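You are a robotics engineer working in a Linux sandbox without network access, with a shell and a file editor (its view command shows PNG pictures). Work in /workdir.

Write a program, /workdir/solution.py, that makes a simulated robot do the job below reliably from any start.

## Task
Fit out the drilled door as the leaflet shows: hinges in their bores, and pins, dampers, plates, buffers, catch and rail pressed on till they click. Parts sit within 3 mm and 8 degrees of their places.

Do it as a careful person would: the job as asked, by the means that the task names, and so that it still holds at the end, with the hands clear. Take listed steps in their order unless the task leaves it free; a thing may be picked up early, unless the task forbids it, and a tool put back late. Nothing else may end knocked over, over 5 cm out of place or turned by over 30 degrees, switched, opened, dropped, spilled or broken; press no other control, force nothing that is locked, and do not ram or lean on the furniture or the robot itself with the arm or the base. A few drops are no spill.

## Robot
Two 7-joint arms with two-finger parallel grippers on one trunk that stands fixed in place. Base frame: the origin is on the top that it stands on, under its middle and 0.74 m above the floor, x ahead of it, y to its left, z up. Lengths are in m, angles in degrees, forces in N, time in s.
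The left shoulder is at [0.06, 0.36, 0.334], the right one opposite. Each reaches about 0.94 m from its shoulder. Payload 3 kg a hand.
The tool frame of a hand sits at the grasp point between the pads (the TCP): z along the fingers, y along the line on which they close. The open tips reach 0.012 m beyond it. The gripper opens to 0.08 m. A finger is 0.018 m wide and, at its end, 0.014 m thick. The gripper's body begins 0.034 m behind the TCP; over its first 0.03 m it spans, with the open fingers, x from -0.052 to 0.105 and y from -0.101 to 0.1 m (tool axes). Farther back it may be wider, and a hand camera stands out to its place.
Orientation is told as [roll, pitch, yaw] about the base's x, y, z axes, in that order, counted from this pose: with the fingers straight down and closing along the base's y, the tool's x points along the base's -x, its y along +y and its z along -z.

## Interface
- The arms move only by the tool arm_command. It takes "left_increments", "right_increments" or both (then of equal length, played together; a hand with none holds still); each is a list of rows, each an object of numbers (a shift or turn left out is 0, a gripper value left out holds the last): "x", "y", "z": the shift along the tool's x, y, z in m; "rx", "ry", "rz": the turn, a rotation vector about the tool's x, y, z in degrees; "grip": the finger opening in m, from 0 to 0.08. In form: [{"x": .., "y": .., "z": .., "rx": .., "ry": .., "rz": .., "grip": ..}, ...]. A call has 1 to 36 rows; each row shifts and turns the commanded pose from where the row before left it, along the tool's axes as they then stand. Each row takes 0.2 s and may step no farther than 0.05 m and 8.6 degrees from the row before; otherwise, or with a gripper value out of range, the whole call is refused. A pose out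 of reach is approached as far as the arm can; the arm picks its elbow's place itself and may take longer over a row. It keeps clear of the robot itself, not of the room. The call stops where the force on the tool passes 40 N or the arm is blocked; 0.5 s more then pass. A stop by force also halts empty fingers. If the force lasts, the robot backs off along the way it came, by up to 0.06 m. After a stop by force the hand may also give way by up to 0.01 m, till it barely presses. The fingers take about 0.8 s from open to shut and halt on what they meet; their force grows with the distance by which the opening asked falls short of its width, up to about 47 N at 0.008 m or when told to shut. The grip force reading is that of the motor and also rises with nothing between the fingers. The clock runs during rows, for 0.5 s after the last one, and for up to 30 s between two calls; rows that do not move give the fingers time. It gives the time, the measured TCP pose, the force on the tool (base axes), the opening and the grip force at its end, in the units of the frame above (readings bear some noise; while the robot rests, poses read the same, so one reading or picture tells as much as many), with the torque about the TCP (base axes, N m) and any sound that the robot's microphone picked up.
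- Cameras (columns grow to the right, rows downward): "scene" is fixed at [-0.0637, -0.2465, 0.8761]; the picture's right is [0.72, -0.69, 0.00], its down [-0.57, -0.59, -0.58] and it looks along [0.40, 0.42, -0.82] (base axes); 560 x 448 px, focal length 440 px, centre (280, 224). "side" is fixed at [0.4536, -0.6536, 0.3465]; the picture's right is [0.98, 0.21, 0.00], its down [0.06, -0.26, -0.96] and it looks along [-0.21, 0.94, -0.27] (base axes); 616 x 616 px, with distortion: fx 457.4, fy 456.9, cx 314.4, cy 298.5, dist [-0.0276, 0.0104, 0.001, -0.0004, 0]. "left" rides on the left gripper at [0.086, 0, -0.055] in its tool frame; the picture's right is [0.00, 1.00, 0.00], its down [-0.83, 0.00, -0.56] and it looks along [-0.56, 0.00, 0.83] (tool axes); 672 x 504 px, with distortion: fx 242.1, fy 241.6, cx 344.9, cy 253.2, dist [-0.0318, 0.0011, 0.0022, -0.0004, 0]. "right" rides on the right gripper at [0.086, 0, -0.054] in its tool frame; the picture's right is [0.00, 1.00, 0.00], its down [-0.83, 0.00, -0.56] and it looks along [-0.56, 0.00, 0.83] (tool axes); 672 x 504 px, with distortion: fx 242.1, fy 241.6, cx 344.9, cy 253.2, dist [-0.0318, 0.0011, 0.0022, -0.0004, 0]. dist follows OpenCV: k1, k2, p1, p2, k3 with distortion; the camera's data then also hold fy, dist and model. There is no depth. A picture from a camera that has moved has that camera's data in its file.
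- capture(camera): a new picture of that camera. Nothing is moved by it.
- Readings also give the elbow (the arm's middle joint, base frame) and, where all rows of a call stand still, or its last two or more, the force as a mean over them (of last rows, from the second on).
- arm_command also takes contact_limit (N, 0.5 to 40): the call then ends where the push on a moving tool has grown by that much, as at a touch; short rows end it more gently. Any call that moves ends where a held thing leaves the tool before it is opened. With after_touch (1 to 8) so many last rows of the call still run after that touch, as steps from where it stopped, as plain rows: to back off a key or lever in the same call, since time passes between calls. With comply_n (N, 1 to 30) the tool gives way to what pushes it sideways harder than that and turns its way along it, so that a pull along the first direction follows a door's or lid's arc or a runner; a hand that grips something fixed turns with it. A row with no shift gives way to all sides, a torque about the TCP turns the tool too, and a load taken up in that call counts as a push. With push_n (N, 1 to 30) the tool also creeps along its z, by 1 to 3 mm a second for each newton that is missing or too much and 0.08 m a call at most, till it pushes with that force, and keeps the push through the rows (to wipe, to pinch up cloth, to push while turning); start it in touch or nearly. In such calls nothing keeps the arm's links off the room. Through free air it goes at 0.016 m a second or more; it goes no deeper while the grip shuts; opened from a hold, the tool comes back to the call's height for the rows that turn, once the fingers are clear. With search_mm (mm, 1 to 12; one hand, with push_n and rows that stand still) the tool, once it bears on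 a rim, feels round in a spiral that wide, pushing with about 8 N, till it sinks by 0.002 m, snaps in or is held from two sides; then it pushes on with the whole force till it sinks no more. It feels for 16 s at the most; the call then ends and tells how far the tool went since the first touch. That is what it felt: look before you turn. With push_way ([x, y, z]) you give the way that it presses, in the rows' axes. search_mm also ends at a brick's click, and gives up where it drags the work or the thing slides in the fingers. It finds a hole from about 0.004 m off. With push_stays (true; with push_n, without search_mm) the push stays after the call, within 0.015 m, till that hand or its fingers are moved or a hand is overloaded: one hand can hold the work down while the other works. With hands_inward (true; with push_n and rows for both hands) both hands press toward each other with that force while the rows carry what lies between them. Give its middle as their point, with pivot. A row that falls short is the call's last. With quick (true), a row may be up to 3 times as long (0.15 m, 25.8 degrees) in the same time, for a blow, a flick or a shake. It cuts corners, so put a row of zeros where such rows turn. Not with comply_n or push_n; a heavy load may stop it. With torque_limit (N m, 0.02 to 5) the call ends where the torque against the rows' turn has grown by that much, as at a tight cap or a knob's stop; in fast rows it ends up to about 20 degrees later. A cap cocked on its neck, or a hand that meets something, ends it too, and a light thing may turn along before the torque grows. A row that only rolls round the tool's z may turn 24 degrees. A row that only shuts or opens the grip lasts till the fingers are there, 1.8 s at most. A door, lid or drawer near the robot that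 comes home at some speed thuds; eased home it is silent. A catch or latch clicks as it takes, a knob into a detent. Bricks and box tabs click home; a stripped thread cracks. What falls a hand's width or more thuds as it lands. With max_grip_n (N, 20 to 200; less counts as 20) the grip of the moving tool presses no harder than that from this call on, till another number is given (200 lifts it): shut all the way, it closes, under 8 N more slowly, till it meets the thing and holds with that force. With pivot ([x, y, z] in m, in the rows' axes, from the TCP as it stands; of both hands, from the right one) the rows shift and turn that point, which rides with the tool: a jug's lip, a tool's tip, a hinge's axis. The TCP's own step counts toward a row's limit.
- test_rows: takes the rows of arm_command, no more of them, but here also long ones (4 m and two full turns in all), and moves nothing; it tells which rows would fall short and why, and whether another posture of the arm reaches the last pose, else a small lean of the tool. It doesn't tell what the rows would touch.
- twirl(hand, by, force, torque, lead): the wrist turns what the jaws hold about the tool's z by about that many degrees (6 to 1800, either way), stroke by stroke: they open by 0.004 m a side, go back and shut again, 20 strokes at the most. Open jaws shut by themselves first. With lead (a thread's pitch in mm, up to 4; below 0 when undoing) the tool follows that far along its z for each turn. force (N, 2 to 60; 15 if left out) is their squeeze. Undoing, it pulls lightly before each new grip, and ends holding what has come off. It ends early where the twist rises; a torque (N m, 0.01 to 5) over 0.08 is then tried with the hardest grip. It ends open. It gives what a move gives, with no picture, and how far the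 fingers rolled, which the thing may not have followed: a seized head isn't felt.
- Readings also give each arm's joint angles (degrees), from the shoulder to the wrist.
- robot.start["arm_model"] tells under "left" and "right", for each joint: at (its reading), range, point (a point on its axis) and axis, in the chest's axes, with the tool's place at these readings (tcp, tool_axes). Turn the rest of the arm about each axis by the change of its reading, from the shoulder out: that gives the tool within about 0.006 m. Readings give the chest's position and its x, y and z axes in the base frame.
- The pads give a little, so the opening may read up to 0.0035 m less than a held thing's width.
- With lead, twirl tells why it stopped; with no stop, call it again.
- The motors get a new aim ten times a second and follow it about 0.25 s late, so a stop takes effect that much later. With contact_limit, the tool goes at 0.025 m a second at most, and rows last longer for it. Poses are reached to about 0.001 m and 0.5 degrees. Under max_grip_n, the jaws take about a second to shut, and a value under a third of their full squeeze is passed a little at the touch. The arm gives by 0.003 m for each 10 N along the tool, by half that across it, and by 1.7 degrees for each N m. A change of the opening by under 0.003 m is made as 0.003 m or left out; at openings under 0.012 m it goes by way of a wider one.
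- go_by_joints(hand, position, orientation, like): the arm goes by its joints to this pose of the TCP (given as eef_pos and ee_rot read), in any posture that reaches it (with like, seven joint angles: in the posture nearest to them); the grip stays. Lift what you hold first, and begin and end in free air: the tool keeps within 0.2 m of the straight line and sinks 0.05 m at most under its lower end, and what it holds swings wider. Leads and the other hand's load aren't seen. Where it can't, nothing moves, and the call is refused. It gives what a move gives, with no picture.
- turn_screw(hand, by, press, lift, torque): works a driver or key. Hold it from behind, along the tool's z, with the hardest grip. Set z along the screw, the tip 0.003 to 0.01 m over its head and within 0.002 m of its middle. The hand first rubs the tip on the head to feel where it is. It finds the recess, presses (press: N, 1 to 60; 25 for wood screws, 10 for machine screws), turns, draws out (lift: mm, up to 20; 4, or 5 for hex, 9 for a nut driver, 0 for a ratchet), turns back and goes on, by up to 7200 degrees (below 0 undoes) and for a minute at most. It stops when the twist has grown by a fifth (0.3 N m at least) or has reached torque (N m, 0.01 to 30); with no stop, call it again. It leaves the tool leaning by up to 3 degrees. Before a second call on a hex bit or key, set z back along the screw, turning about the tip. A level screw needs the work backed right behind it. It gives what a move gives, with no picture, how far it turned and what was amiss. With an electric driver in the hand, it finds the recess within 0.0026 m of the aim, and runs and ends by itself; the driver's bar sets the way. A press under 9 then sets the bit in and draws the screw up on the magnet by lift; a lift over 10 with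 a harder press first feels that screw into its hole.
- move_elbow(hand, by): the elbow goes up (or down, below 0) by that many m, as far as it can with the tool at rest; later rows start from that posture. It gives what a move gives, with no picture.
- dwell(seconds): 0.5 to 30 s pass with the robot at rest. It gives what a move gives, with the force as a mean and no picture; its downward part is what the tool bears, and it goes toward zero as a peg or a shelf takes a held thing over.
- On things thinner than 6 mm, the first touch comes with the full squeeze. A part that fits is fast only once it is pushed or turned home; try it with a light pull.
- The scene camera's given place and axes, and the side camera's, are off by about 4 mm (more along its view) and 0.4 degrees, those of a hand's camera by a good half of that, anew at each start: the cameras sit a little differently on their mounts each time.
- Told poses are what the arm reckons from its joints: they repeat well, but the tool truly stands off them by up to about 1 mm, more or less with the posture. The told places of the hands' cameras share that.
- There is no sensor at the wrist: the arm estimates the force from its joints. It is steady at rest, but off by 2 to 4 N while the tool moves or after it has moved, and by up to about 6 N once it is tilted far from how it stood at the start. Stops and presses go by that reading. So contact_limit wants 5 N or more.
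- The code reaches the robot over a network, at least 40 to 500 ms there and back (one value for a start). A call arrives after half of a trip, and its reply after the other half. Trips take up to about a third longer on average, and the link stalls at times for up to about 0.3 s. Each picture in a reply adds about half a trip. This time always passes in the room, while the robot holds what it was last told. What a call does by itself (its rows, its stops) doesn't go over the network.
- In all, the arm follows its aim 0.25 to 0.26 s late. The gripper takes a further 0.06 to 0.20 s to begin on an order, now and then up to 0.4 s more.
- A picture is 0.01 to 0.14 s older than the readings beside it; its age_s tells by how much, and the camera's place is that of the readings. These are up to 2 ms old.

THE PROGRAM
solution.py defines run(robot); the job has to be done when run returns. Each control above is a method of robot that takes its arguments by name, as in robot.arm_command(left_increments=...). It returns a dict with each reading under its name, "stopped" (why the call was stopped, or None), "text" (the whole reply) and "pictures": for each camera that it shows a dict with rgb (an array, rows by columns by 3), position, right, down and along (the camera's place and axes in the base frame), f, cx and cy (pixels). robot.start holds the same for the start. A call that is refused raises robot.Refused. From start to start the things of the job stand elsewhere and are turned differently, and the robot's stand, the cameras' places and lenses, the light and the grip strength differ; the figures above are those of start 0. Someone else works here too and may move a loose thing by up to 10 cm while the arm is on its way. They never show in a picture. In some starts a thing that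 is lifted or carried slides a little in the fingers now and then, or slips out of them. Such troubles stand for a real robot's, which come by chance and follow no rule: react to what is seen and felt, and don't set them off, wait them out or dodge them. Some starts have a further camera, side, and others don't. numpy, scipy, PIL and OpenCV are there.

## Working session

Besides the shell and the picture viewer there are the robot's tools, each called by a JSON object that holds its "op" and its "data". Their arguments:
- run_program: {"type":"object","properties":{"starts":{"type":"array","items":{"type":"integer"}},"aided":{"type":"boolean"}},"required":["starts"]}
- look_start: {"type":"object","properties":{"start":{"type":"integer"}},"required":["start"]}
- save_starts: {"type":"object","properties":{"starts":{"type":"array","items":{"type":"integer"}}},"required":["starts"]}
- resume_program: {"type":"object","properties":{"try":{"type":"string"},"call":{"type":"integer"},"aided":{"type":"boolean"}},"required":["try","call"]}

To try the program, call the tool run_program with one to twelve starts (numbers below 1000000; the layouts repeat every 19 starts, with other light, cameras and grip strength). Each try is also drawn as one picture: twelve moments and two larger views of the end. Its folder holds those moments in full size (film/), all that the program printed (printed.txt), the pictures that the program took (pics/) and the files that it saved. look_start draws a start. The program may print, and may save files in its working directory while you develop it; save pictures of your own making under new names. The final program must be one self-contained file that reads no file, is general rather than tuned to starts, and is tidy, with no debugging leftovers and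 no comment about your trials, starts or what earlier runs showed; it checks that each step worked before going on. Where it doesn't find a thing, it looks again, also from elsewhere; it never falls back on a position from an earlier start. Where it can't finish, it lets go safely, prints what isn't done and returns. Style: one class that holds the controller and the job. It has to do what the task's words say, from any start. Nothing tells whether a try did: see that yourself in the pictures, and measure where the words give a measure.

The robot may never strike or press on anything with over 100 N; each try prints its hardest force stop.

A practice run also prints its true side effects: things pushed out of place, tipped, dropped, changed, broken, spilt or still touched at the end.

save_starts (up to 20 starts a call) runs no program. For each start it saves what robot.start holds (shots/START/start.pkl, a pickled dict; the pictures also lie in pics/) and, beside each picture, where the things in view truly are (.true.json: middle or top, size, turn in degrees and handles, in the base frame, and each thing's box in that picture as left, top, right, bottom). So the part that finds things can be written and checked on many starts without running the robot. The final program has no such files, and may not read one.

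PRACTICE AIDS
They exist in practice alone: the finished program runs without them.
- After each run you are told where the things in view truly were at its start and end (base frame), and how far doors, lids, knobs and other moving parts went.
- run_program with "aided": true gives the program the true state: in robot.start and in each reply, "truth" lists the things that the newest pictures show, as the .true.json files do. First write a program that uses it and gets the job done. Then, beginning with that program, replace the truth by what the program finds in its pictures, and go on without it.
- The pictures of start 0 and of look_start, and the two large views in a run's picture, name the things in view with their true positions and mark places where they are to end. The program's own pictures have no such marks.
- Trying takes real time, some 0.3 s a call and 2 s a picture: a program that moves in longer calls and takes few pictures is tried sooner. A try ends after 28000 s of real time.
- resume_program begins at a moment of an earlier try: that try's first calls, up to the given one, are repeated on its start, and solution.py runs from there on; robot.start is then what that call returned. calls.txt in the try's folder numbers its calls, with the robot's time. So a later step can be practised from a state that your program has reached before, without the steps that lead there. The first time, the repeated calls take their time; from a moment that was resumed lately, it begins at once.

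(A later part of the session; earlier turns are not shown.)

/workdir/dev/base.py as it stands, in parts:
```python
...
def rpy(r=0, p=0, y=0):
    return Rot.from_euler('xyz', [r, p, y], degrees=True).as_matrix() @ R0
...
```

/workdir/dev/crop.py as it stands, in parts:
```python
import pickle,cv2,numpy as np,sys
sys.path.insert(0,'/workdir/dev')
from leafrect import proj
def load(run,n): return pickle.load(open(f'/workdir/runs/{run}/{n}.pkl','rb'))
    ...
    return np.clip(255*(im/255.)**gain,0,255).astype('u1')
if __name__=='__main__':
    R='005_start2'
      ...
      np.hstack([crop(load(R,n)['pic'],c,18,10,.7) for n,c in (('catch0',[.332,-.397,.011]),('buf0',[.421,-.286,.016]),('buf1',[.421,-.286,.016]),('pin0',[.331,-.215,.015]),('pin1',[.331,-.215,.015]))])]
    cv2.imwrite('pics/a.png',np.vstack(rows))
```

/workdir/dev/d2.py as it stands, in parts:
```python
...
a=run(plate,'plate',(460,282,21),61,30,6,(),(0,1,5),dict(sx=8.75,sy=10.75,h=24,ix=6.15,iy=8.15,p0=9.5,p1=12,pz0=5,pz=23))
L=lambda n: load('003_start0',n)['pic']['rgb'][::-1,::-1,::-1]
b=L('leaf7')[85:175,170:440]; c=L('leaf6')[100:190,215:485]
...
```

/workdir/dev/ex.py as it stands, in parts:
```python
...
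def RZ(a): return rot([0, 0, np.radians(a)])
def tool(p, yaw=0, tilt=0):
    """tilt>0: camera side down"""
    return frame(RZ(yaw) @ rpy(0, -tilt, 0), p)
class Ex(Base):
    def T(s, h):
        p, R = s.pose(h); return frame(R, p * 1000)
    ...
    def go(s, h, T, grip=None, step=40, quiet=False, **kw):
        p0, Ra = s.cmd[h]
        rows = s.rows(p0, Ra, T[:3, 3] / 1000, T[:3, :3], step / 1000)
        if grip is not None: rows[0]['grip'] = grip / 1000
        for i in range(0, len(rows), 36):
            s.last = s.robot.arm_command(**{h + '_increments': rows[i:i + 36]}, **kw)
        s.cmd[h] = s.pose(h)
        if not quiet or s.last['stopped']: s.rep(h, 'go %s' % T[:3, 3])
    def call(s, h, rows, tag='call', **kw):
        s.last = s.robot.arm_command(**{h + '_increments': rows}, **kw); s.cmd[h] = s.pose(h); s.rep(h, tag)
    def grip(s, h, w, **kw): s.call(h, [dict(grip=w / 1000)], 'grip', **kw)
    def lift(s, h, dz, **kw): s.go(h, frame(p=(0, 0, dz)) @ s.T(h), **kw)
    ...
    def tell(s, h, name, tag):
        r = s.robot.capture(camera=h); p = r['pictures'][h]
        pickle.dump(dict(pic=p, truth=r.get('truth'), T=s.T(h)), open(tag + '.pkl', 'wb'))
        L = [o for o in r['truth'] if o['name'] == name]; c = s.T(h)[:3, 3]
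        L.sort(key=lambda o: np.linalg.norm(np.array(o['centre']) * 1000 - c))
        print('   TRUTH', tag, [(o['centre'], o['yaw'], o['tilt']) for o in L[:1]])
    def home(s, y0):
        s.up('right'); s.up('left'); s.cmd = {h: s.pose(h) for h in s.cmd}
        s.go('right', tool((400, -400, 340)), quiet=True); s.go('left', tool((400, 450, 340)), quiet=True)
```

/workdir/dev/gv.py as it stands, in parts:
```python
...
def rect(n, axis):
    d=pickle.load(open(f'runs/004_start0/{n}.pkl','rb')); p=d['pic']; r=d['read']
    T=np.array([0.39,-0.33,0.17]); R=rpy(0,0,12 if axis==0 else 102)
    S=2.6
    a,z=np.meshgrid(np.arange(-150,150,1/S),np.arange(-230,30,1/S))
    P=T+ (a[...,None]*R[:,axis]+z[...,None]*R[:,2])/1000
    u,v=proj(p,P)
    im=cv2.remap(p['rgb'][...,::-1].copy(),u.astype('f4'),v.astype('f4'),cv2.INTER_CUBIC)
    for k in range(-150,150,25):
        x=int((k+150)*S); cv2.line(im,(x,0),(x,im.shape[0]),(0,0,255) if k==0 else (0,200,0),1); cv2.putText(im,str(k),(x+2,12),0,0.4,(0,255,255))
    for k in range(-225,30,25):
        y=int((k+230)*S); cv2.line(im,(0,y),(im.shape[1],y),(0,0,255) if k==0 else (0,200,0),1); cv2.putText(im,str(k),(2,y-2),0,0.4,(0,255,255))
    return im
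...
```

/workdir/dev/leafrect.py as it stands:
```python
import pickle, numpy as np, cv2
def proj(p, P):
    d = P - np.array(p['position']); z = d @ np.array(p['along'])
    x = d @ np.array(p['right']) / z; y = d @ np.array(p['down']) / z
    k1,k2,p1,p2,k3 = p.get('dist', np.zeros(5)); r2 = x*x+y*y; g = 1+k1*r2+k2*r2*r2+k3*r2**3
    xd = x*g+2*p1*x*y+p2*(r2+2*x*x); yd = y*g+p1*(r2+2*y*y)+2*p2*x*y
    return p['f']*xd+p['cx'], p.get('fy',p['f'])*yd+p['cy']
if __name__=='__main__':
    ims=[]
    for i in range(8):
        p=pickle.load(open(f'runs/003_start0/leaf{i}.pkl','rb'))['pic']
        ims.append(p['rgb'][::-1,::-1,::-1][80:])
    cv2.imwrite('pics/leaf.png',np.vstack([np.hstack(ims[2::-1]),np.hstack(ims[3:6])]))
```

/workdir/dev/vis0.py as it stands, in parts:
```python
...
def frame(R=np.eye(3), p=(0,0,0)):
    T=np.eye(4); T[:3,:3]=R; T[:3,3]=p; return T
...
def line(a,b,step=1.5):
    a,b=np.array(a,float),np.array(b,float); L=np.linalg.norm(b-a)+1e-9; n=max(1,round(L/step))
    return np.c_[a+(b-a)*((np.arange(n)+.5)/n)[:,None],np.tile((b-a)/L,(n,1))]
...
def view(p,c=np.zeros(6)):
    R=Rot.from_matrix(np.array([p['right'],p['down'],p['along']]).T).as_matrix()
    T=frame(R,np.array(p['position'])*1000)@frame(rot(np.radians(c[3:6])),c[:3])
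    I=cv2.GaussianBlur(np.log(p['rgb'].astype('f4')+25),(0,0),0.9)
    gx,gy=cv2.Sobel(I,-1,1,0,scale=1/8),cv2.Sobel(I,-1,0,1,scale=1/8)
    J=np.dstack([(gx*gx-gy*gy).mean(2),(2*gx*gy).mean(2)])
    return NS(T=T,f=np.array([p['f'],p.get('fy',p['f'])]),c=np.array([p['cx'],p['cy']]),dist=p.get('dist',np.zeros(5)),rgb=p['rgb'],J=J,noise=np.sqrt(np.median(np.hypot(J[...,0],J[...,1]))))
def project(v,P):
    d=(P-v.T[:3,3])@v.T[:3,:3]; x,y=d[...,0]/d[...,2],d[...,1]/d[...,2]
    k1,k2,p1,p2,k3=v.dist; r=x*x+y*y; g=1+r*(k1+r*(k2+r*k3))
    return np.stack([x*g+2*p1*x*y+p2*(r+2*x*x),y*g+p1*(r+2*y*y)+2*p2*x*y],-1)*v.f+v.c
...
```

{"op": "run_program", "data": {"starts": [4], "aided": true}}

```text
start 4: the program ran to its end; ended at 70 s after 34 calls; force stops 0; side effects: none; picture: runs/006_start4/film.png
truly, at the start (base frame, m): cup hinge middle [0.43, 0.299, 0.044], turned -81.0 degrees; cup hinge middle [0.325, 0.295, 0.044], turned -90.0 degrees; hinge damper middle [0.44, 0.404, 0.02], turned -15.0 degrees; cross plate middle [0.25, 0.319, 0.021], turned -18.0 degrees; hinge damper middle [0.362, 0.48, 0.011], turned -127.0 degrees; cross plate middle [0.319, 0.426, 0.021], turned 159.0 degrees; locking pin middle [0.136, -0.248, 0.006], turned 93.0 degrees; locking pin middle [0.241, -0.195, 0.024], turned -90.0 degrees; locking pin middle [0.258, -0.229, 0.015], turned -118.0 degrees; locking pin middle [0.32, -0.242, 0.015], turned 14.0 degrees; door buffer middle [0.383, -0.299, 0.016], turned -136.0 degrees; door buffer middle [0.273, -0.319, 0.016], turned -29.0 degrees; catch button middle [0.218, -0.314, 0.02], turned 174.0 degrees; glove rail middle [0.31, -0.27, 0.04], turned 0.0 degrees; door leaflet middle [0.583, 0.071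, 0.133], turned -91.0 degrees; green kit board middle [0.31, 0.045, 0.013], turned -90.0 degrees
truly, at the end (base frame, m): cup hinge middle [0.377, 0.152, 0.05], turned -90.0 degrees; cup hinge middle [0.325, 0.295, 0.044], turned -90.0 degrees; hinge damper middle [0.379, 0.152, 0.048], turned -90.0 degrees; cross plate middle [0.25, 0.319, 0.021], turned -19.0 degrees; hinge damper middle [0.362, 0.48, 0.011], turned -127.0 degrees; cross plate middle [0.319, 0.426, 0.021], turned 159.0 degrees; locking pin middle [0.136, -0.248, 0.006], turned 93.0 degrees; locking pin middle [0.241, -0.195, 0.024], turned -90.0 degrees; locking pin middle [0.257, -0.228, 0.015], turned 153.0 degrees; locking pin middle [0.32, -0.241, 0.015], turned 101.0 degrees; door buffer middle [0.38, -0.298, 0.016], turned 150.0 degrees; door buffer middle [0.275, -0.317, 0.016], turned 52.0 degrees; catch button middle [0.218, -0.314, 0.02], turned 174.0 degrees; glove rail middle [0.31, -0.27, 0.04], turned 0.0 degrees; drilled door middle [0.288, 0.046, 0.018], turned -89.0 degrees; green kit board middle [0.31, 0.045, 0.013], turned -90.0 degrees
ap 15.9 42.2 q [  6   9   2 158   0  12  17] t 12.0 []
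go [386.5 150.   93. ] l [386.9 150.3  92.7] [-0.2, -0.2, -0.1] F [-0.8, -1.2, 0.6] gap 15.9 42.3 q [ 16   5  16 158  -4  17  36] t 16.4 []
   TRUTH h0 [([0.377, 0.15, 0.068], -90.0, 0)]
go [386.5 150.   72. ] l [387.  150.1  75.1] [-0.2, -0.2, -0.1] F [-3.3, -0.6, 5.5] gap 15.9 41.9 q [ 17   9  14 158  -8  14  38] t 18.9 ["stopped in row 1 (left hand): the force on the tool changed by as much as was asked; the commanded pose now lies on the row's line, as far along as the tool got"]
   TRUTH h1 [([0.378, 0.15, 0.05], -90.0, 0)]
search l [383.9 152.9  75. ] [-0.1, -1.0, -1.4] F [-1.7, -14.1, 7.1] gap 15.9 41.8 q [ 18   8  13 159 -10  13  39] t 36.7 ['the left tool went since the first touch: [-0.0035, 0.003, -0.0001]']
   TRUTH h2 [([0.374, 0.153, 0.05], -91.0, 1)]
grip l [383.9 152.9  74.9] [0.0, -1.0, -1.4] F [1.6, -1.1, -0.9] gap 40.0 0.1 q [ 18   8  12 159 -10  13  39] t 39.6 []
   TRUTH h3 [([0.375, 0.153, 0.05], -91.0, 3)]
go [441.7 410.3  28. ] l [441.7 410.5  27.8] [-0.2, 0.0, 74.9] F [-1.9, -0.6, -0.3] gap 40.0 0.1 q [ -8  18   0 156   0   5  67] t 45.6 []
grip l [441.4 410.5  27.9] [-0.2, 0.0, 74.9] F [-1.9, -0.5, -0.3] gap 21.8 42.1 q [ -8  18   0 156   0   5  67] t 47.1 []
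go [386.5 150.  108. ] l [385.7 150.4 108.6] [0.0, 0.1, 0.0] F [-0.8, 0.1, 1.1] gap 21.8 42.6 q [ 17   2  16 158  -1  20  34] t 52.5 []
   TRUTH d0 [([0.379, 0.15, 0.1], -90.0, 0)]
go [386.5 150.   55. ] l [386.5 150.4 102.5] [0.1, 0.1, 0.1] F [-0.9, -1.0, 0.5] gap 21.8 42.1 q [ 17   3  15 158  -2  19  34] t 54.5 ["stopped in row 1 (left hand): the force on the tool changed by as much as was asked; the commanded pose now lies on the row's line, as far along as the tool got"]
   TRUTH d1 [([0.38, 0.15, 0.095], -90.0, 0)]
search l [385.7 153.   56.3] [0.8, 3.0, -0.3] F [-0.3, -1.1, 4.6] gap 21.8 42.4 q [ 16  13  14 156  -8  15  37] t 61.8 ['the left tool went since the first touch: [-0.0018, 0.0026, -0.0459]', 'stopped in row 5 (left hand): it sank and bears again, or is held from two sides; the commanded pose is now the measured one']
   TRUTH d2 [([0.379, 0.153, 0.049], -90.0, 4)]
push l [387.1 152.7  55.6] [0.7, 3.2, -0.3] F [-4.3, 2.1, 29.5] gap 21.8 41.5 q [ 16  13  14 155  -8  15  37] t 65.2 []
   TRUTH d3 [([0.38, 0.152, 0.049], -90.0, 5)]
grip l [386.2 152.7  54.7] [0.4, 3.3, -0.3] F [-1.8, -0.6, 0.3] gap 39.6 0.1 q [ 16  13  14 155  -7  15  36] t 67.7 ['heard: snap']
   TRUTH d4 [([0.379, 0.152, 0.048], -90.0, 6)]
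```

```bash
cd /workdir; cat > dev/mont.py <<'EOF'
import sys; sys.path.insert(0,'/workdir/dev')
from crop import *
run=sys.argv[1]; names=sys.argv[2:]
ims=[]
for n in names:
    im=load(run,n)['pic']['rgb'][::-1,::-1,::-1][110:390,177:477]
    im=cv2.resize(im,None,fx=1.5,fy=1.5,interpolation=cv2.INTER_CUBIC); cv2.putText(im,n,(5,20),0,.7,(0,0,255),2); ims.append(im)
while len(ims)%4: ims.append(ims[0]*0)
cv2.imwrite('pics/a.png',np.vstack([np.hstack(ims[i:i+4]) for i in range(0,len(ims),4)]))
EOF
python3 dev/mont.py 006_start4 h0 h1 h2 h3 d0 d2 d3 d4
```

```text
(no output)
```

View /workdir/pics/a.png

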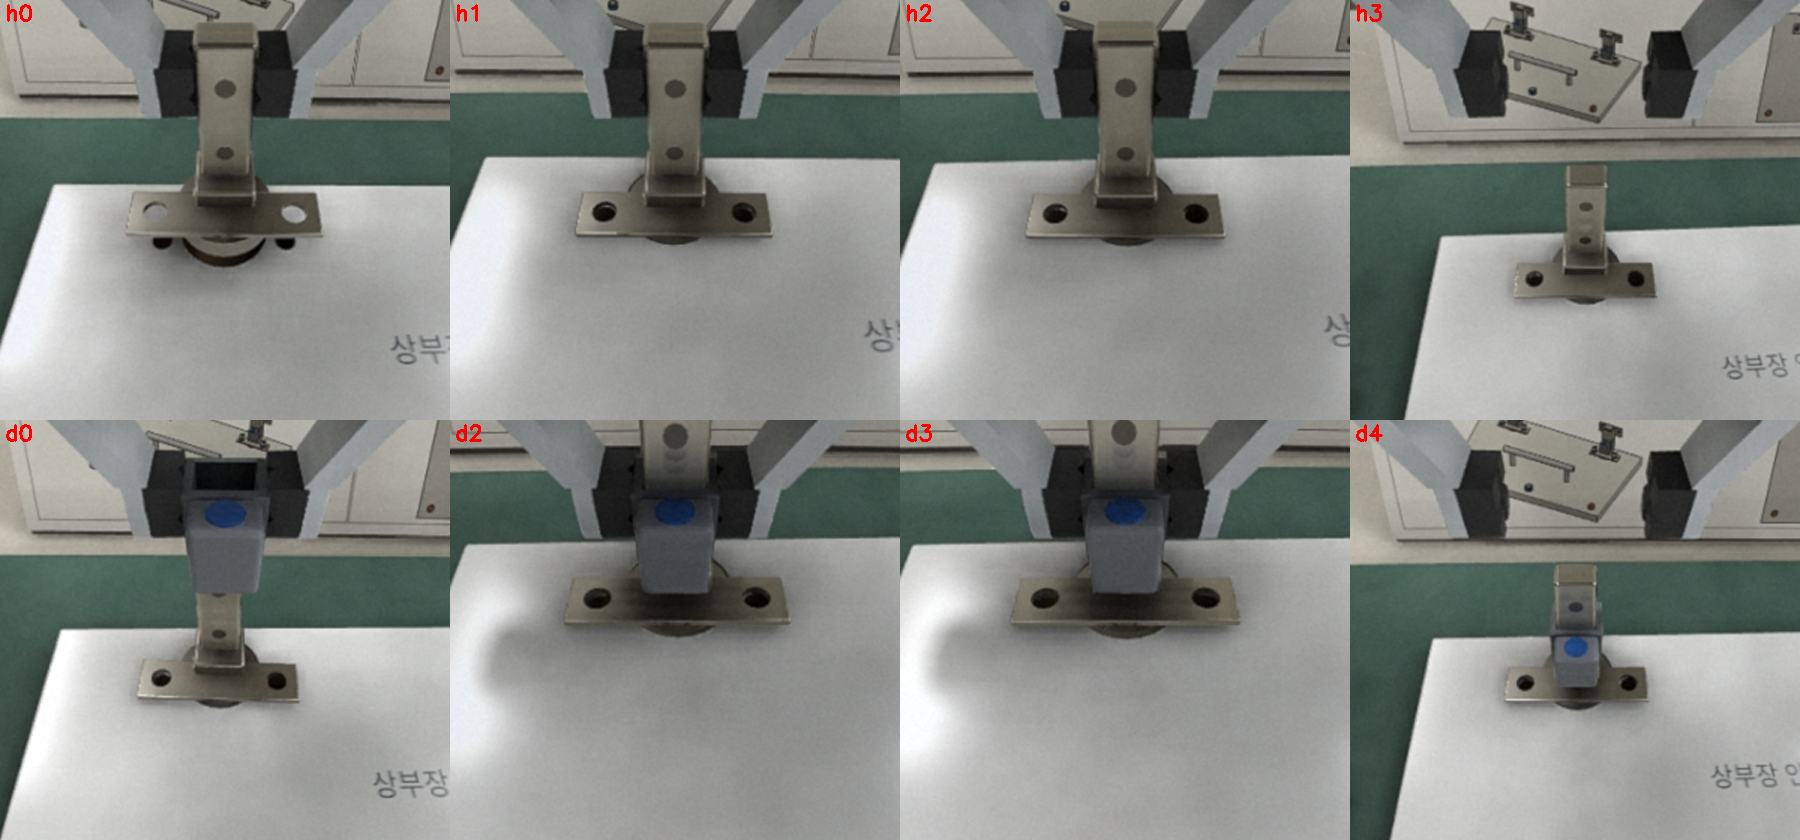

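```bash
cd /workdir; cat > solution.py <<'EOF'
import sys; sys.path.insert(0, '/workdir/dev')
from ex import *
def run(robot):
    b = Ex(robot); y0 = 45; b.home(y0); h = 'left'
    b.go(h, tool((439, 300.4, 130), 9), grip=40, quiet=True); b.go(h, tool((439, 300.4, 69), 9), quiet=True); b.grip(h, 0)
    b.lift(h, 90, quiet=True); b.go(h, tool((386.5, y0 + 105, 160), 0), quiet=True); b.go(h, tool((386.5, y0 + 105, 93), 0), quiet=True)
    b.go(h, tool((386.5, y0 + 105, 72), 0), contact_limit=8); b.tell(h, 'cup hinge', 'h1')
    b.grip(h, 40); b.lift(h, 60, quiet=True); b.tell(h, 'cup hinge', 'h3')
    b.go(h, tool((400, 400, 200), 0), quiet=True); b.tell(h, 'cup hinge', 'h4')
    h = 'right'
    G = tool((241, -195, 39), 90, 15) @ frame(p=(0, 0, 0))
    G = tool((241, -195, 31), 90, 15) @ frame(p=(0, 0, -7))
    b.go(h, frame(p=(0, 0, 100)) @ G, grip=26, quiet=True); b.lift(h, -100, quiet=True); b.go(h, G); b.grip(h, 0); b.tell(h, 'locking pin', 'p0')
    b.lift(h, 100); b.tell(h, 'locking pin', 'p1')
    S = frame(p=(371.5 - 241, y0 + 81 + 195, 3.5)) @ G
    b.go(h, frame(p=(0, 0, 100)) @ S, quiet=True); b.go(h, frame(p=(0, 0, 16)) @ S); b.tell(h, 'locking pin', 'p2')
    b.go(h, frame(p=(0, 0, 6)) @ S, contact_limit=8); b.tell(h, 'locking pin', 'p3')
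    b.grip(h, 22); b.tell(h, 'locking pin', 'p4'); b.lift(h, 25, quiet=True); b.tell(h, 'locking pin', 'p5')
    b.grip(h, 0)
    P = tool((371.5, y0 + 81, 38.5), 90, 12) @ frame(p=(-4, 0, -12))
    b.go(h, frame(p=(0, 0, 12)) @ P); b.go(h, frame(p=(0, 0, -5)) @ P, contact_limit=8); b.tell(h, 'locking pin', 'p6')
    for n in (10, 18, 28):
        b.call(h, [{}] * 6, 'push %d' % n, push_n=n); b.tell(h, 'locking pin', 'p7')
    b.lift(h, 60); b.tell(h, 'locking pin', 'p8'); b.tell(h, 'cup hinge', 'h5')
    b.go(h, tool((400, -200, 200), 90), quiet=True)
    h = 'left'
    c = np.array([440, 404, 0]) + RZ(75) @ [6.5, 0, 0]
    b.go(h, tool((c[0], c[1], 140), 75), quiet=True); b.go(h, tool((c[0], c[1], 28), 75), quiet=True); b.grip(h, 0)
    b.lift(h, 110, quiet=True); b.go(h, tool((386.5, y0 + 105, 140), 0), quiet=True); b.go(h, tool((386.5, y0 + 105, 108), 0)); b.tell(h, 'hinge damper', 'd0')
    b.go(h, tool((386.5, y0 + 105, 52), 0), contact_limit=8); b.tell(h, 'hinge damper', 'd1')
    if b.T(h)[2, 3] > 95: b.call(h, [{}] * 5, 'search', push_n=10, search_mm=4); b.tell(h, 'hinge damper', 'd2')
    for n in (10, 18, 28):
        b.call(h, [{}] * 6, 'push %d' % n, push_n=n); b.tell(h, 'hinge damper', 'd3')
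    b.grip(h, 40); b.lift(h, 80); b.tell(h, 'hinge damper', 'd4')
    c = np.array([319, 426, 0]) + RZ(249) @ [-1.5, 0, 0]
    b.go(h, tool((c[0], c[1], 140), 69), quiet=True); b.go(h, tool((c[0], c[1], 30), 69) @ frame(p=(-3, 0, 0)), quiet=True); b.grip(h, 0); b.tell(h, 'cross plate', 'c0')
    b.lift(h, 110, quiet=True)
EOF
```

```text
(no output)
```

{"op": "run_program", "data": {"starts": [4], "aided": true}}

```text
start 4: the program ran to its end; ended at 115 s after 72 calls; force stops 0; side effects: cross plate1 is still touched; picture: runs/007_start4/film.png
truly, at the start (base frame, m): cup hinge middle [0.43, 0.299, 0.044], turned -81.0 degrees; cup hinge middle [0.325, 0.295, 0.044], turned -90.0 degrees; hinge damper middle [0.44, 0.404, 0.02], turned -15.0 degrees; cross plate middle [0.25, 0.319, 0.021], turned -18.0 degrees; hinge damper middle [0.362, 0.48, 0.011], turned -127.0 degrees; cross plate middle [0.319, 0.426, 0.021], turned 159.0 degrees; locking pin middle [0.136, -0.248, 0.006], turned 93.0 degrees; locking pin middle [0.241, -0.195, 0.024], turned -90.0 degrees; locking pin middle [0.258, -0.229, 0.015], turned -118.0 degrees; locking pin middle [0.32, -0.242, 0.015], turned 14.0 degrees; door buffer middle [0.383, -0.299, 0.016], turned -136.0 degrees; door buffer middle [0.273, -0.319, 0.016], turned -29.0 degrees; catch button middle [0.218, -0.314, 0.02], turned 174.0 degrees; glove rail middle [0.31, -0.27, 0.04], turned 0.0 degrees; door leaflet middle [0.583, 0.071, 0.133], turned -91.0 degrees; green kit board middle [0.31, 0.045, 0.013], turned -90.0 degrees
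truly, at the end (base frame, m): cup hinge middle [0.38, 0.151, 0.05], turned -91.0 degrees; cup hinge middle [0.325, 0.295, 0.044], turned -90.0 degrees; hinge damper middle [0.052, 0.066, 0.011], turned 62.0 degrees; cross plate middle [0.25, 0.319, 0.021], turned -18.0 degrees; hinge damper middle [0.362, 0.48, 0.011], turned -127.0 degrees; cross plate middle [0.319, 0.426, 0.131], turned 158.0 degrees; locking pin middle [0.136, -0.248, 0.006], turned 93.0 degrees; locking pin middle [0.241, -0.195, 0.024], turned -90.0 degrees; locking pin middle [0.257, -0.228, 0.015], turned 153.0 degrees; locking pin middle [0.32, -0.241, 0.015], turned 101.0 degrees; door buffer middle [0.38, -0.298, 0.016], turned 150.0 degrees; door buffer middle [0.275, -0.317, 0.016], turned 52.0 degrees; catch button middle [0.218, -0.314, 0.02], turned 174.0 degrees; glove rail middle [0.31, -0.27, 0.04], turned 0.0 degrees; green kit board middle [0.31, 0.045, 0.013], turned -90.0 degrees; drilled door middle [0.29, 0.045, 0.018], turned -90.0 degrees
0.024], -90.0, 0)]
push 18 r [371.8 128.8  42.6] [-0.4, -11.8, 89.8] F [-2.2, -5.9, 16.1] gap 0.0 32.1 q [ 27  36  25 125 -29  14 -15] t 56.0 []
   TRUTH p7 [([0.241, -0.195, 0.024], -90.0, 0)]
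push 28 r [372.1 129.2  41.8] [-0.4, -11.7, 89.9] F [-5.2, -11.3, 26.1] gap 0.0 32.3 q [ 28  37  25 124 -29  14 -15] t 58.5 []
   TRUTH p7 [([0.241, -0.195, 0.024], -90.0, 0)]
go [372.1 129.2 101.8] r [371.5 130.2  91.9] [-0.2, -12.0, 89.9] F [-0.1, -1.2, -1.5] gap 0.0 32.7 q [ 22  30  32 127 -25  19 -18] t 60.3 []
   TRUTH p8 [([0.241, -0.195, 0.024], -90.0, 0)]
   TRUTH h5 [([0.379, 0.15, 0.05], -90.0, 3)]
grip l [441.9 410.5  28.8] [-0.1, 0.0, 75.1] F [-1.6, -1.2, 2.5] gap 21.8 42.3 q [-10  18   2 156  -4   6  71] t 69.8 []
go [386.5 150.  108. ] l [386.7 150.1 107.7] [-0.1, -0.1, -0.2] F [-0.8, -0.6, 1.7] gap 21.8 41.7 q [ 13   2  20 158  -2  20  34] t 75.2 []
   TRUTH d0 [([0.38, 0.15, 0.099], -90.0, 0)]
go [386.5 150.   52. ] l [387.7 149.5 103.4] [0.1, -0.2, -0.1] F [-0.7, -2.0, 3.3] gap 21.8 42.4 q [ 13   3  19 158  -4  19  35] t 77.2 ["stopped in row 1 (left hand): the force on the tool changed by as much as was asked; the commanded pose now lies on the row's line, as far along as the tool got"]
   TRUTH d1 [([0.381, 0.149, 0.095], -90.0, 0)]
search l [384.3 149.9 103.7] [0.0, -0.3, -0.1] F [2.4, -3.5, 8.2] gap 21.8 42.0 q [ 13   2  19 159  -3  19  35] t 95.2 ['the left tool went since the first touch: [-0.004, -0.0001, 0.0005]']
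   TRUTH d2 [([0.378, 0.149, 0.095], -90.0, 1)]
push 10 l [384.6 150.  103.6] [0.1, -0.4, -0.1] F [2.6, -3.2, 10.2] gap 21.8 42.0 q [ 13   2  19 159  -3  19  35] t 97.8 []
   TRUTH d3 [([0.378, 0.15, 0.095], -90.0, 1)]
push 18 l [386.3 149.8 103.2] [0.1, -1.0, 0.2] F [3.1, -0.8, 19.3] gap 21.8 41.5 q [ 13   3  19 159  -5  18  37] t 100.3 []
   TRUTH d3 [([0.38, 0.149, 0.094], -90.0, 1)]
push 28 l [387.5 149.7 102.5] [0.0, -1.3, 0.1] F [1.1, -1.1, 29.0] gap 21.8 41.9 q [ 13   3  19 159  -5  17  37] t 102.9 []
   TRUTH d3 [([0.381, 0.149, 0.094], -90.0, 2)]
grip l [387.5 149.6 102.5] [-0.1, -1.3, 0.1] F [-0.1, -1.3, 0.1] gap 39.6 0.1 q [ 13   3  19 159  -5  17  37] t 105.6 []
go [387.5 149.6 182.5] l [383.5 150.3 170.5] [0.3, -0.2, 0.2] F [-1.2, -0.6, -0.6] gap 39.6 0.1 q [ 15 -11  20 158   6  32  29] t 106.8 []
   TRUTH d4 [([0.362, 0.48, 0.011], -127.0, 0)]
grip l [320.4 430.3  29.7] [0.4, -0.3, 68.5] F [-1.0, -0.4, 0.6] gap 21.5 42.5 q [-101  -40  115  165   96   35   -9] t 113.3 []
   TRUTH c0 [([0.319, 0.425, 0.021], 158.0, 1)]
```

```bash
cd /workdir; cat > dev/pr.sh <<'EOF'
#!/bin/bash
d=$(ls -d /workdir/runs/* | sort | tail -1); echo $d
sed -e 's/the force on the tool changed by as much as was asked; the commanded pose now lies on the row.s line, as far along as the tool got/TOUCH/' -e 's/; the commanded pose is now the measured one//' $d/printed.txt | cut -c1-260
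EOF
chmod +x dev/pr.sh; dev/pr.sh | head -48
```

```text
/workdir/runs/007_start4
move right [ 0.5 -0.3  0.3] err [-1.  -0.1  0.3] [0. 0. 0.] None [0.0, -1.1, -0.9] [-3.8, -19.8, 15.6, 137.7, 6.0, 61.5, 8.0] t 1.4 wall 1.1
move left [0.6 0.2 0.3] err [-0.3  0.1 -0.6] [ 0.  -0.1  0. ] None [-0.9, -0.4, 1.3] [13.1, 4.7, 4.4, 111.6, -0.5, 63.7, 17.7] t 2.4 wall 1.9
grip l [439.6 300.9  69.1] [-0.2, -0.1, 9.0] F [-0.6, -1.4, 0.3] gap 15.9 41.9 q [  7   9   2 158   0  12  18] t 12.5 []
go [386.5 150.   72. ] l [387.6 150.   75.6] [0.0, -0.2, -0.3] F [-1.3, -0.2, 0.6] gap 15.9 42.2 q [ 18   9  13 158  -8  14  38] t 19.0 ["stopped in row 1 (left hand): TOUCH"]
   TRUTH h1 [([0.377, 0.15, 0.05], -90.0, 0)]
grip l [387.4 150.1  75.5] [0.0, -0.1, -0.3] F [-1.5, -0.1, 0.4] gap 40.0 0.1 q [ 18   9  13 158  -8  14  38] t 21.0 []
   TRUTH h3 [([0.378, 0.15, 0.05], -90.0, 2)]
   TRUTH h4 [([0.325, 0.295, 0.044], -90.0, 0)]
go [ 241.  -196.8   37.8] r [ 306.2 -280.1  220.3] [3.0, -8.8, 52.7] F [-1.7, 0.5, 0.5] gap 25.5 0.1 q [-43 -93  64 174  73  98 -89] t 31.6 ['right hand out of reach, approached as far as the arm can: row 1 (row 1: joint 4 at its end (1 is at the shoulder); sh
grip r [ 306.2 -280.1  220.3] [3.0, -8.8, 52.7] F [-1.8, 0.6, 0.5] gap 0.0 32.8 q [-43 -93  64 174  73  98 -89] t 33.0 []
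   TRUTH p0 [([0.32, -0.241, 0.015], 101.0, 90)]
go [ 306.2 -280.1  320.3] r [ 306.  -280.9  320.3] [2.9, -8.9, 52.7] F [-2.2, 0.8, -0.1] gap 0.0 33.0 q [-44 -85  42 164  52  99 -85] t 35.0 []
   TRUTH p1 [([0.32, -0.241, 0.015], 101.0, 90)]
go [371.5 124.2  57.3] r [372.4 124.9  57.7] [0.1, -15.4, 90.3] F [-0.9, 0.1, -0.1] gap 0.0 32.2 q [ 23  35  29 127 -28  11 -18] t 41.2 []
   TRUTH p2 [([0.241, -0.195, 0.024], -90.0, 0)]
go [371.5 124.2  47.3] r [371.1 123.4  46.5] [-0.2, -14.8, 89.9] F [-1.4, 1.0, 1.2] gap 0.0 33.0 q [ 25  36  26 127 -29  10 -16] t 43.2 []
   TRUTH p3 [([0.241, -0.195, 0.024], -90.0, 0)]
grip r [371.1 123.7  46.9] [-0.2, -14.8, 89.9] F [-1.2, 1.0, 1.1] gap 21.8 0.0 q [ 25  36  26 127 -29  10 -16] t 45.0 []
   TRUTH p4 [([0.241, -0.195, 0.024], -90.0, 0)]
   TRUTH p5 [([0.241, -0.195, 0.024], -90.0, 0)]
grip r [370.8 123.7  72.2] [-0.3, -14.8, 89.9] F [-0.8, 0.3, 0.4] gap 0.0 32.6 q [ 22  33  30 128 -27  13 -18] t 48.3 []
go [371.5 127.4  63.1] r [372.1 127.8  63.3] [0.2, -12.2, 89.9] F [0.0, 1.0, -0.4] gap 0.0 32.6 q [ 24  34  29 126 -27  16 -17] t 49.3 []
go [371.5 127.4  46.1] r [371.9 127.1  45.7] [-0.2, -11.9, 89.9] F [-1.5, -0.7, -0.6] gap 0.0 32.4 q [ 27  36  26 125 -29  14 -15] t 50.9 []
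   TRUTH p6 [([0.241, -0.195, 0.024], -90.0, 0)]
push 10 r [371.8 128.5  43. ] [-0.3, -11.9, 89.9] F [-0.8, -3.7, 9.7] gap 0.0 32.8 q [ 27  36  25 125 -29  14 -15] t 53.4 []
   TRUTH p7 [([0.241, -0.195, 0.024], -90.0, 0)]
push 18 r [371.8 128.8  42.6] [-0.4, -11.8, 89.8] F [-2.2, -5.9, 16.1] gap 0.0 32.1 q [ 27  36  25 125 -29  14 -15] t 56.0 []
   TRUTH p7 [([0.241, -0.195, 0.024], -90.0, 0)]
push 28 r [372.1 129.2  41.8] [-0.4, -11.7, 89.9] F [-5.2, -11.3, 26.1] gap 0.0 32.3 q [ 28  37  25 124 -29  14 -15] t 58.5 []
   TRUTH p7 [([0.241, -0.195, 0.024], -90.0, 0)]
go [372.1 129.2 101.8] r [371.5 130.2  91.9] [-0.2, -12.0, 89.9] F [-0.1, -1.2, -1.5] gap 0.0 32.7 q [ 22  30  32 127 -25  19 -18] t 60.3 []
   TRUTH p8 [([0.241, -0.195, 0.024], -90.0, 0)]
   TRUTH h5 [([0.379, 0.15, 0.05], -90.0, 3)]
grip l [441.9 410.5  28.8] [-0.1, 0.0, 75.1] F [-1.6, -1.2, 2.5] gap 21.8 42.3 q [-10  18   2 156  -4   6  71] t 69.8 []
go [386.5 150.  108. ] l [386.7 150.1 107.7] [-0.1, -0.1, -0.2] F [-0.8, -0.6, 1.7] gap 21.8 41.7 q [ 13   2  20 158  -2  20  34] t 75.2 []
   TRUTH d0 [([0.38, 0.15, 0.099], -90.0, 0)]
go [386.5 150.   52. ] l [387.7 149.5 103.4] [0.1, -0.2, -0.1] F [-0.7, -2.0, 3.3] gap 21.8 42.4 q [ 13   3  19 158  -4  19  35] t 77.2 ["stopped in row 1 (left hand): TOUCH"]
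   TRUTH d1 [([0.381, 0.149, 0.095], -90.0, 0)]
search l [384.3 149.9 103.7] [0.0, -0.3, -0.1] F [2.4, -3.5, 8.2] gap 21.8 42.0 q [ 13   2  19 159  -3  19  35] t 95.2 ['the left tool went since the first touch: [-0.004, -0.0001, 0.0005]']
   TRUTH d2 [([0.378, 0.149, 0.095], -90.0, 1)]
push 10 l [384.6 150.  103.6] [0.1, -0.4, -0.1] F [2.6, -3.2, 10.2] gap 21.8 42.0 q [ 13   2  19 159  -3  19  35] t 97.8 []
   TRUTH d3 [([0.378, 0.15, 0.095], -90.0, 1)]
push 18 l [386.3 149.8 103.2] [0.1, -1.0, 0.2] F [3.1, -0.8, 19.3] gap 21.8 41.5 q [ 13   3  19 159  -5  18  37] t 100.3 []
   TRUTH d3 [([0.38, 0.149, 0.094], -90.0, 1)]
push 28 l [387.5 149.7 102.5] [0.0, -1.3, 0.1] F [1.1, -1.1, 29.0] gap 21.8 41.9 q [ 13   3  19 159  -5  17  37] t 102.9 []
   TRUTH d3 [([0.381, 0.149, 0.094], -90.0, 2)]
grip l [387.5 149.6 102.5] [-0.1, -1.3, 0.1] F [-0.1, -1.3, 0.1] gap 39.6 0.1 q [ 13   3  19 159  -5  17  37] t 105.6 []
```

```bash
cd /workdir
cat > dev/t1.py <<'EOF'
import sys; sys.path.insert(0,'/workdir/dev')
from vis0 import *
from crop import load
from base import rpy
def top(v,z,x0,x1,y0,y1,S,grid=10):
    X,Y=np.meshgrid(np.arange(x1,x0,-1/S),np.arange(y1,y0,-1/S),indexing='ij')
    im=cv2.remap(np.ascontiguousarray(v.rgb[...,::-1]),project(v,np.stack([X,Y,X*0+z],-1)).astype('f4'),None,cv2.INTER_CUBIC)
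    if grid:
      for x in range(int(x0),int(x1),grid): cv2.line(im,(0,int((x1-x)*S)),(12,int((x1-x)*S)),(0,0,255)); cv2.putText(im,str(x),(14,int((x1-x)*S)+4),0,.35,(0,255,255))
      for y in range(int(y0),int(y1),grid): cv2.line(im,(int((y1-y)*S),0),(int((y1-y)*S),12),(0,0,255)); cv2.putText(im,str(y),(int((y1-y)*S)-14,24),0,.35,(0,255,255))
    return im
if __name__=='__main__':
  v=view(load('003_start0','rack')['pic'])
  a=top(v,25,150,470,-200,30,3.4)
  v=view(load('004_start0','g4')['pic']); R=rpy(0,0,-60)
  g=cv2.resize(v.rgb[230:480,190:440,::-1],(1088,1088),interpolation=cv2.INTER_CUBIC)
  for P in [[(x,y,z) for x in (-52,-28) for y in (-20,20) for z in (-39,-80)],[(x,y,-34) for x in (-18,18) for y in (-95,95)]]:
    for u in project(v,np.array(P)@R.T+[390,-330,170]): cv2.circle(g,tuple(int(k) for k in (u-[190,230]+.5)*1088/250),3,(0,0,255),-1)
  cv2.imwrite('pics/a.png',np.hstack([a[:1088],g]))
EOF
python3 dev/t1.py && echo ok
```

```text
ok
```

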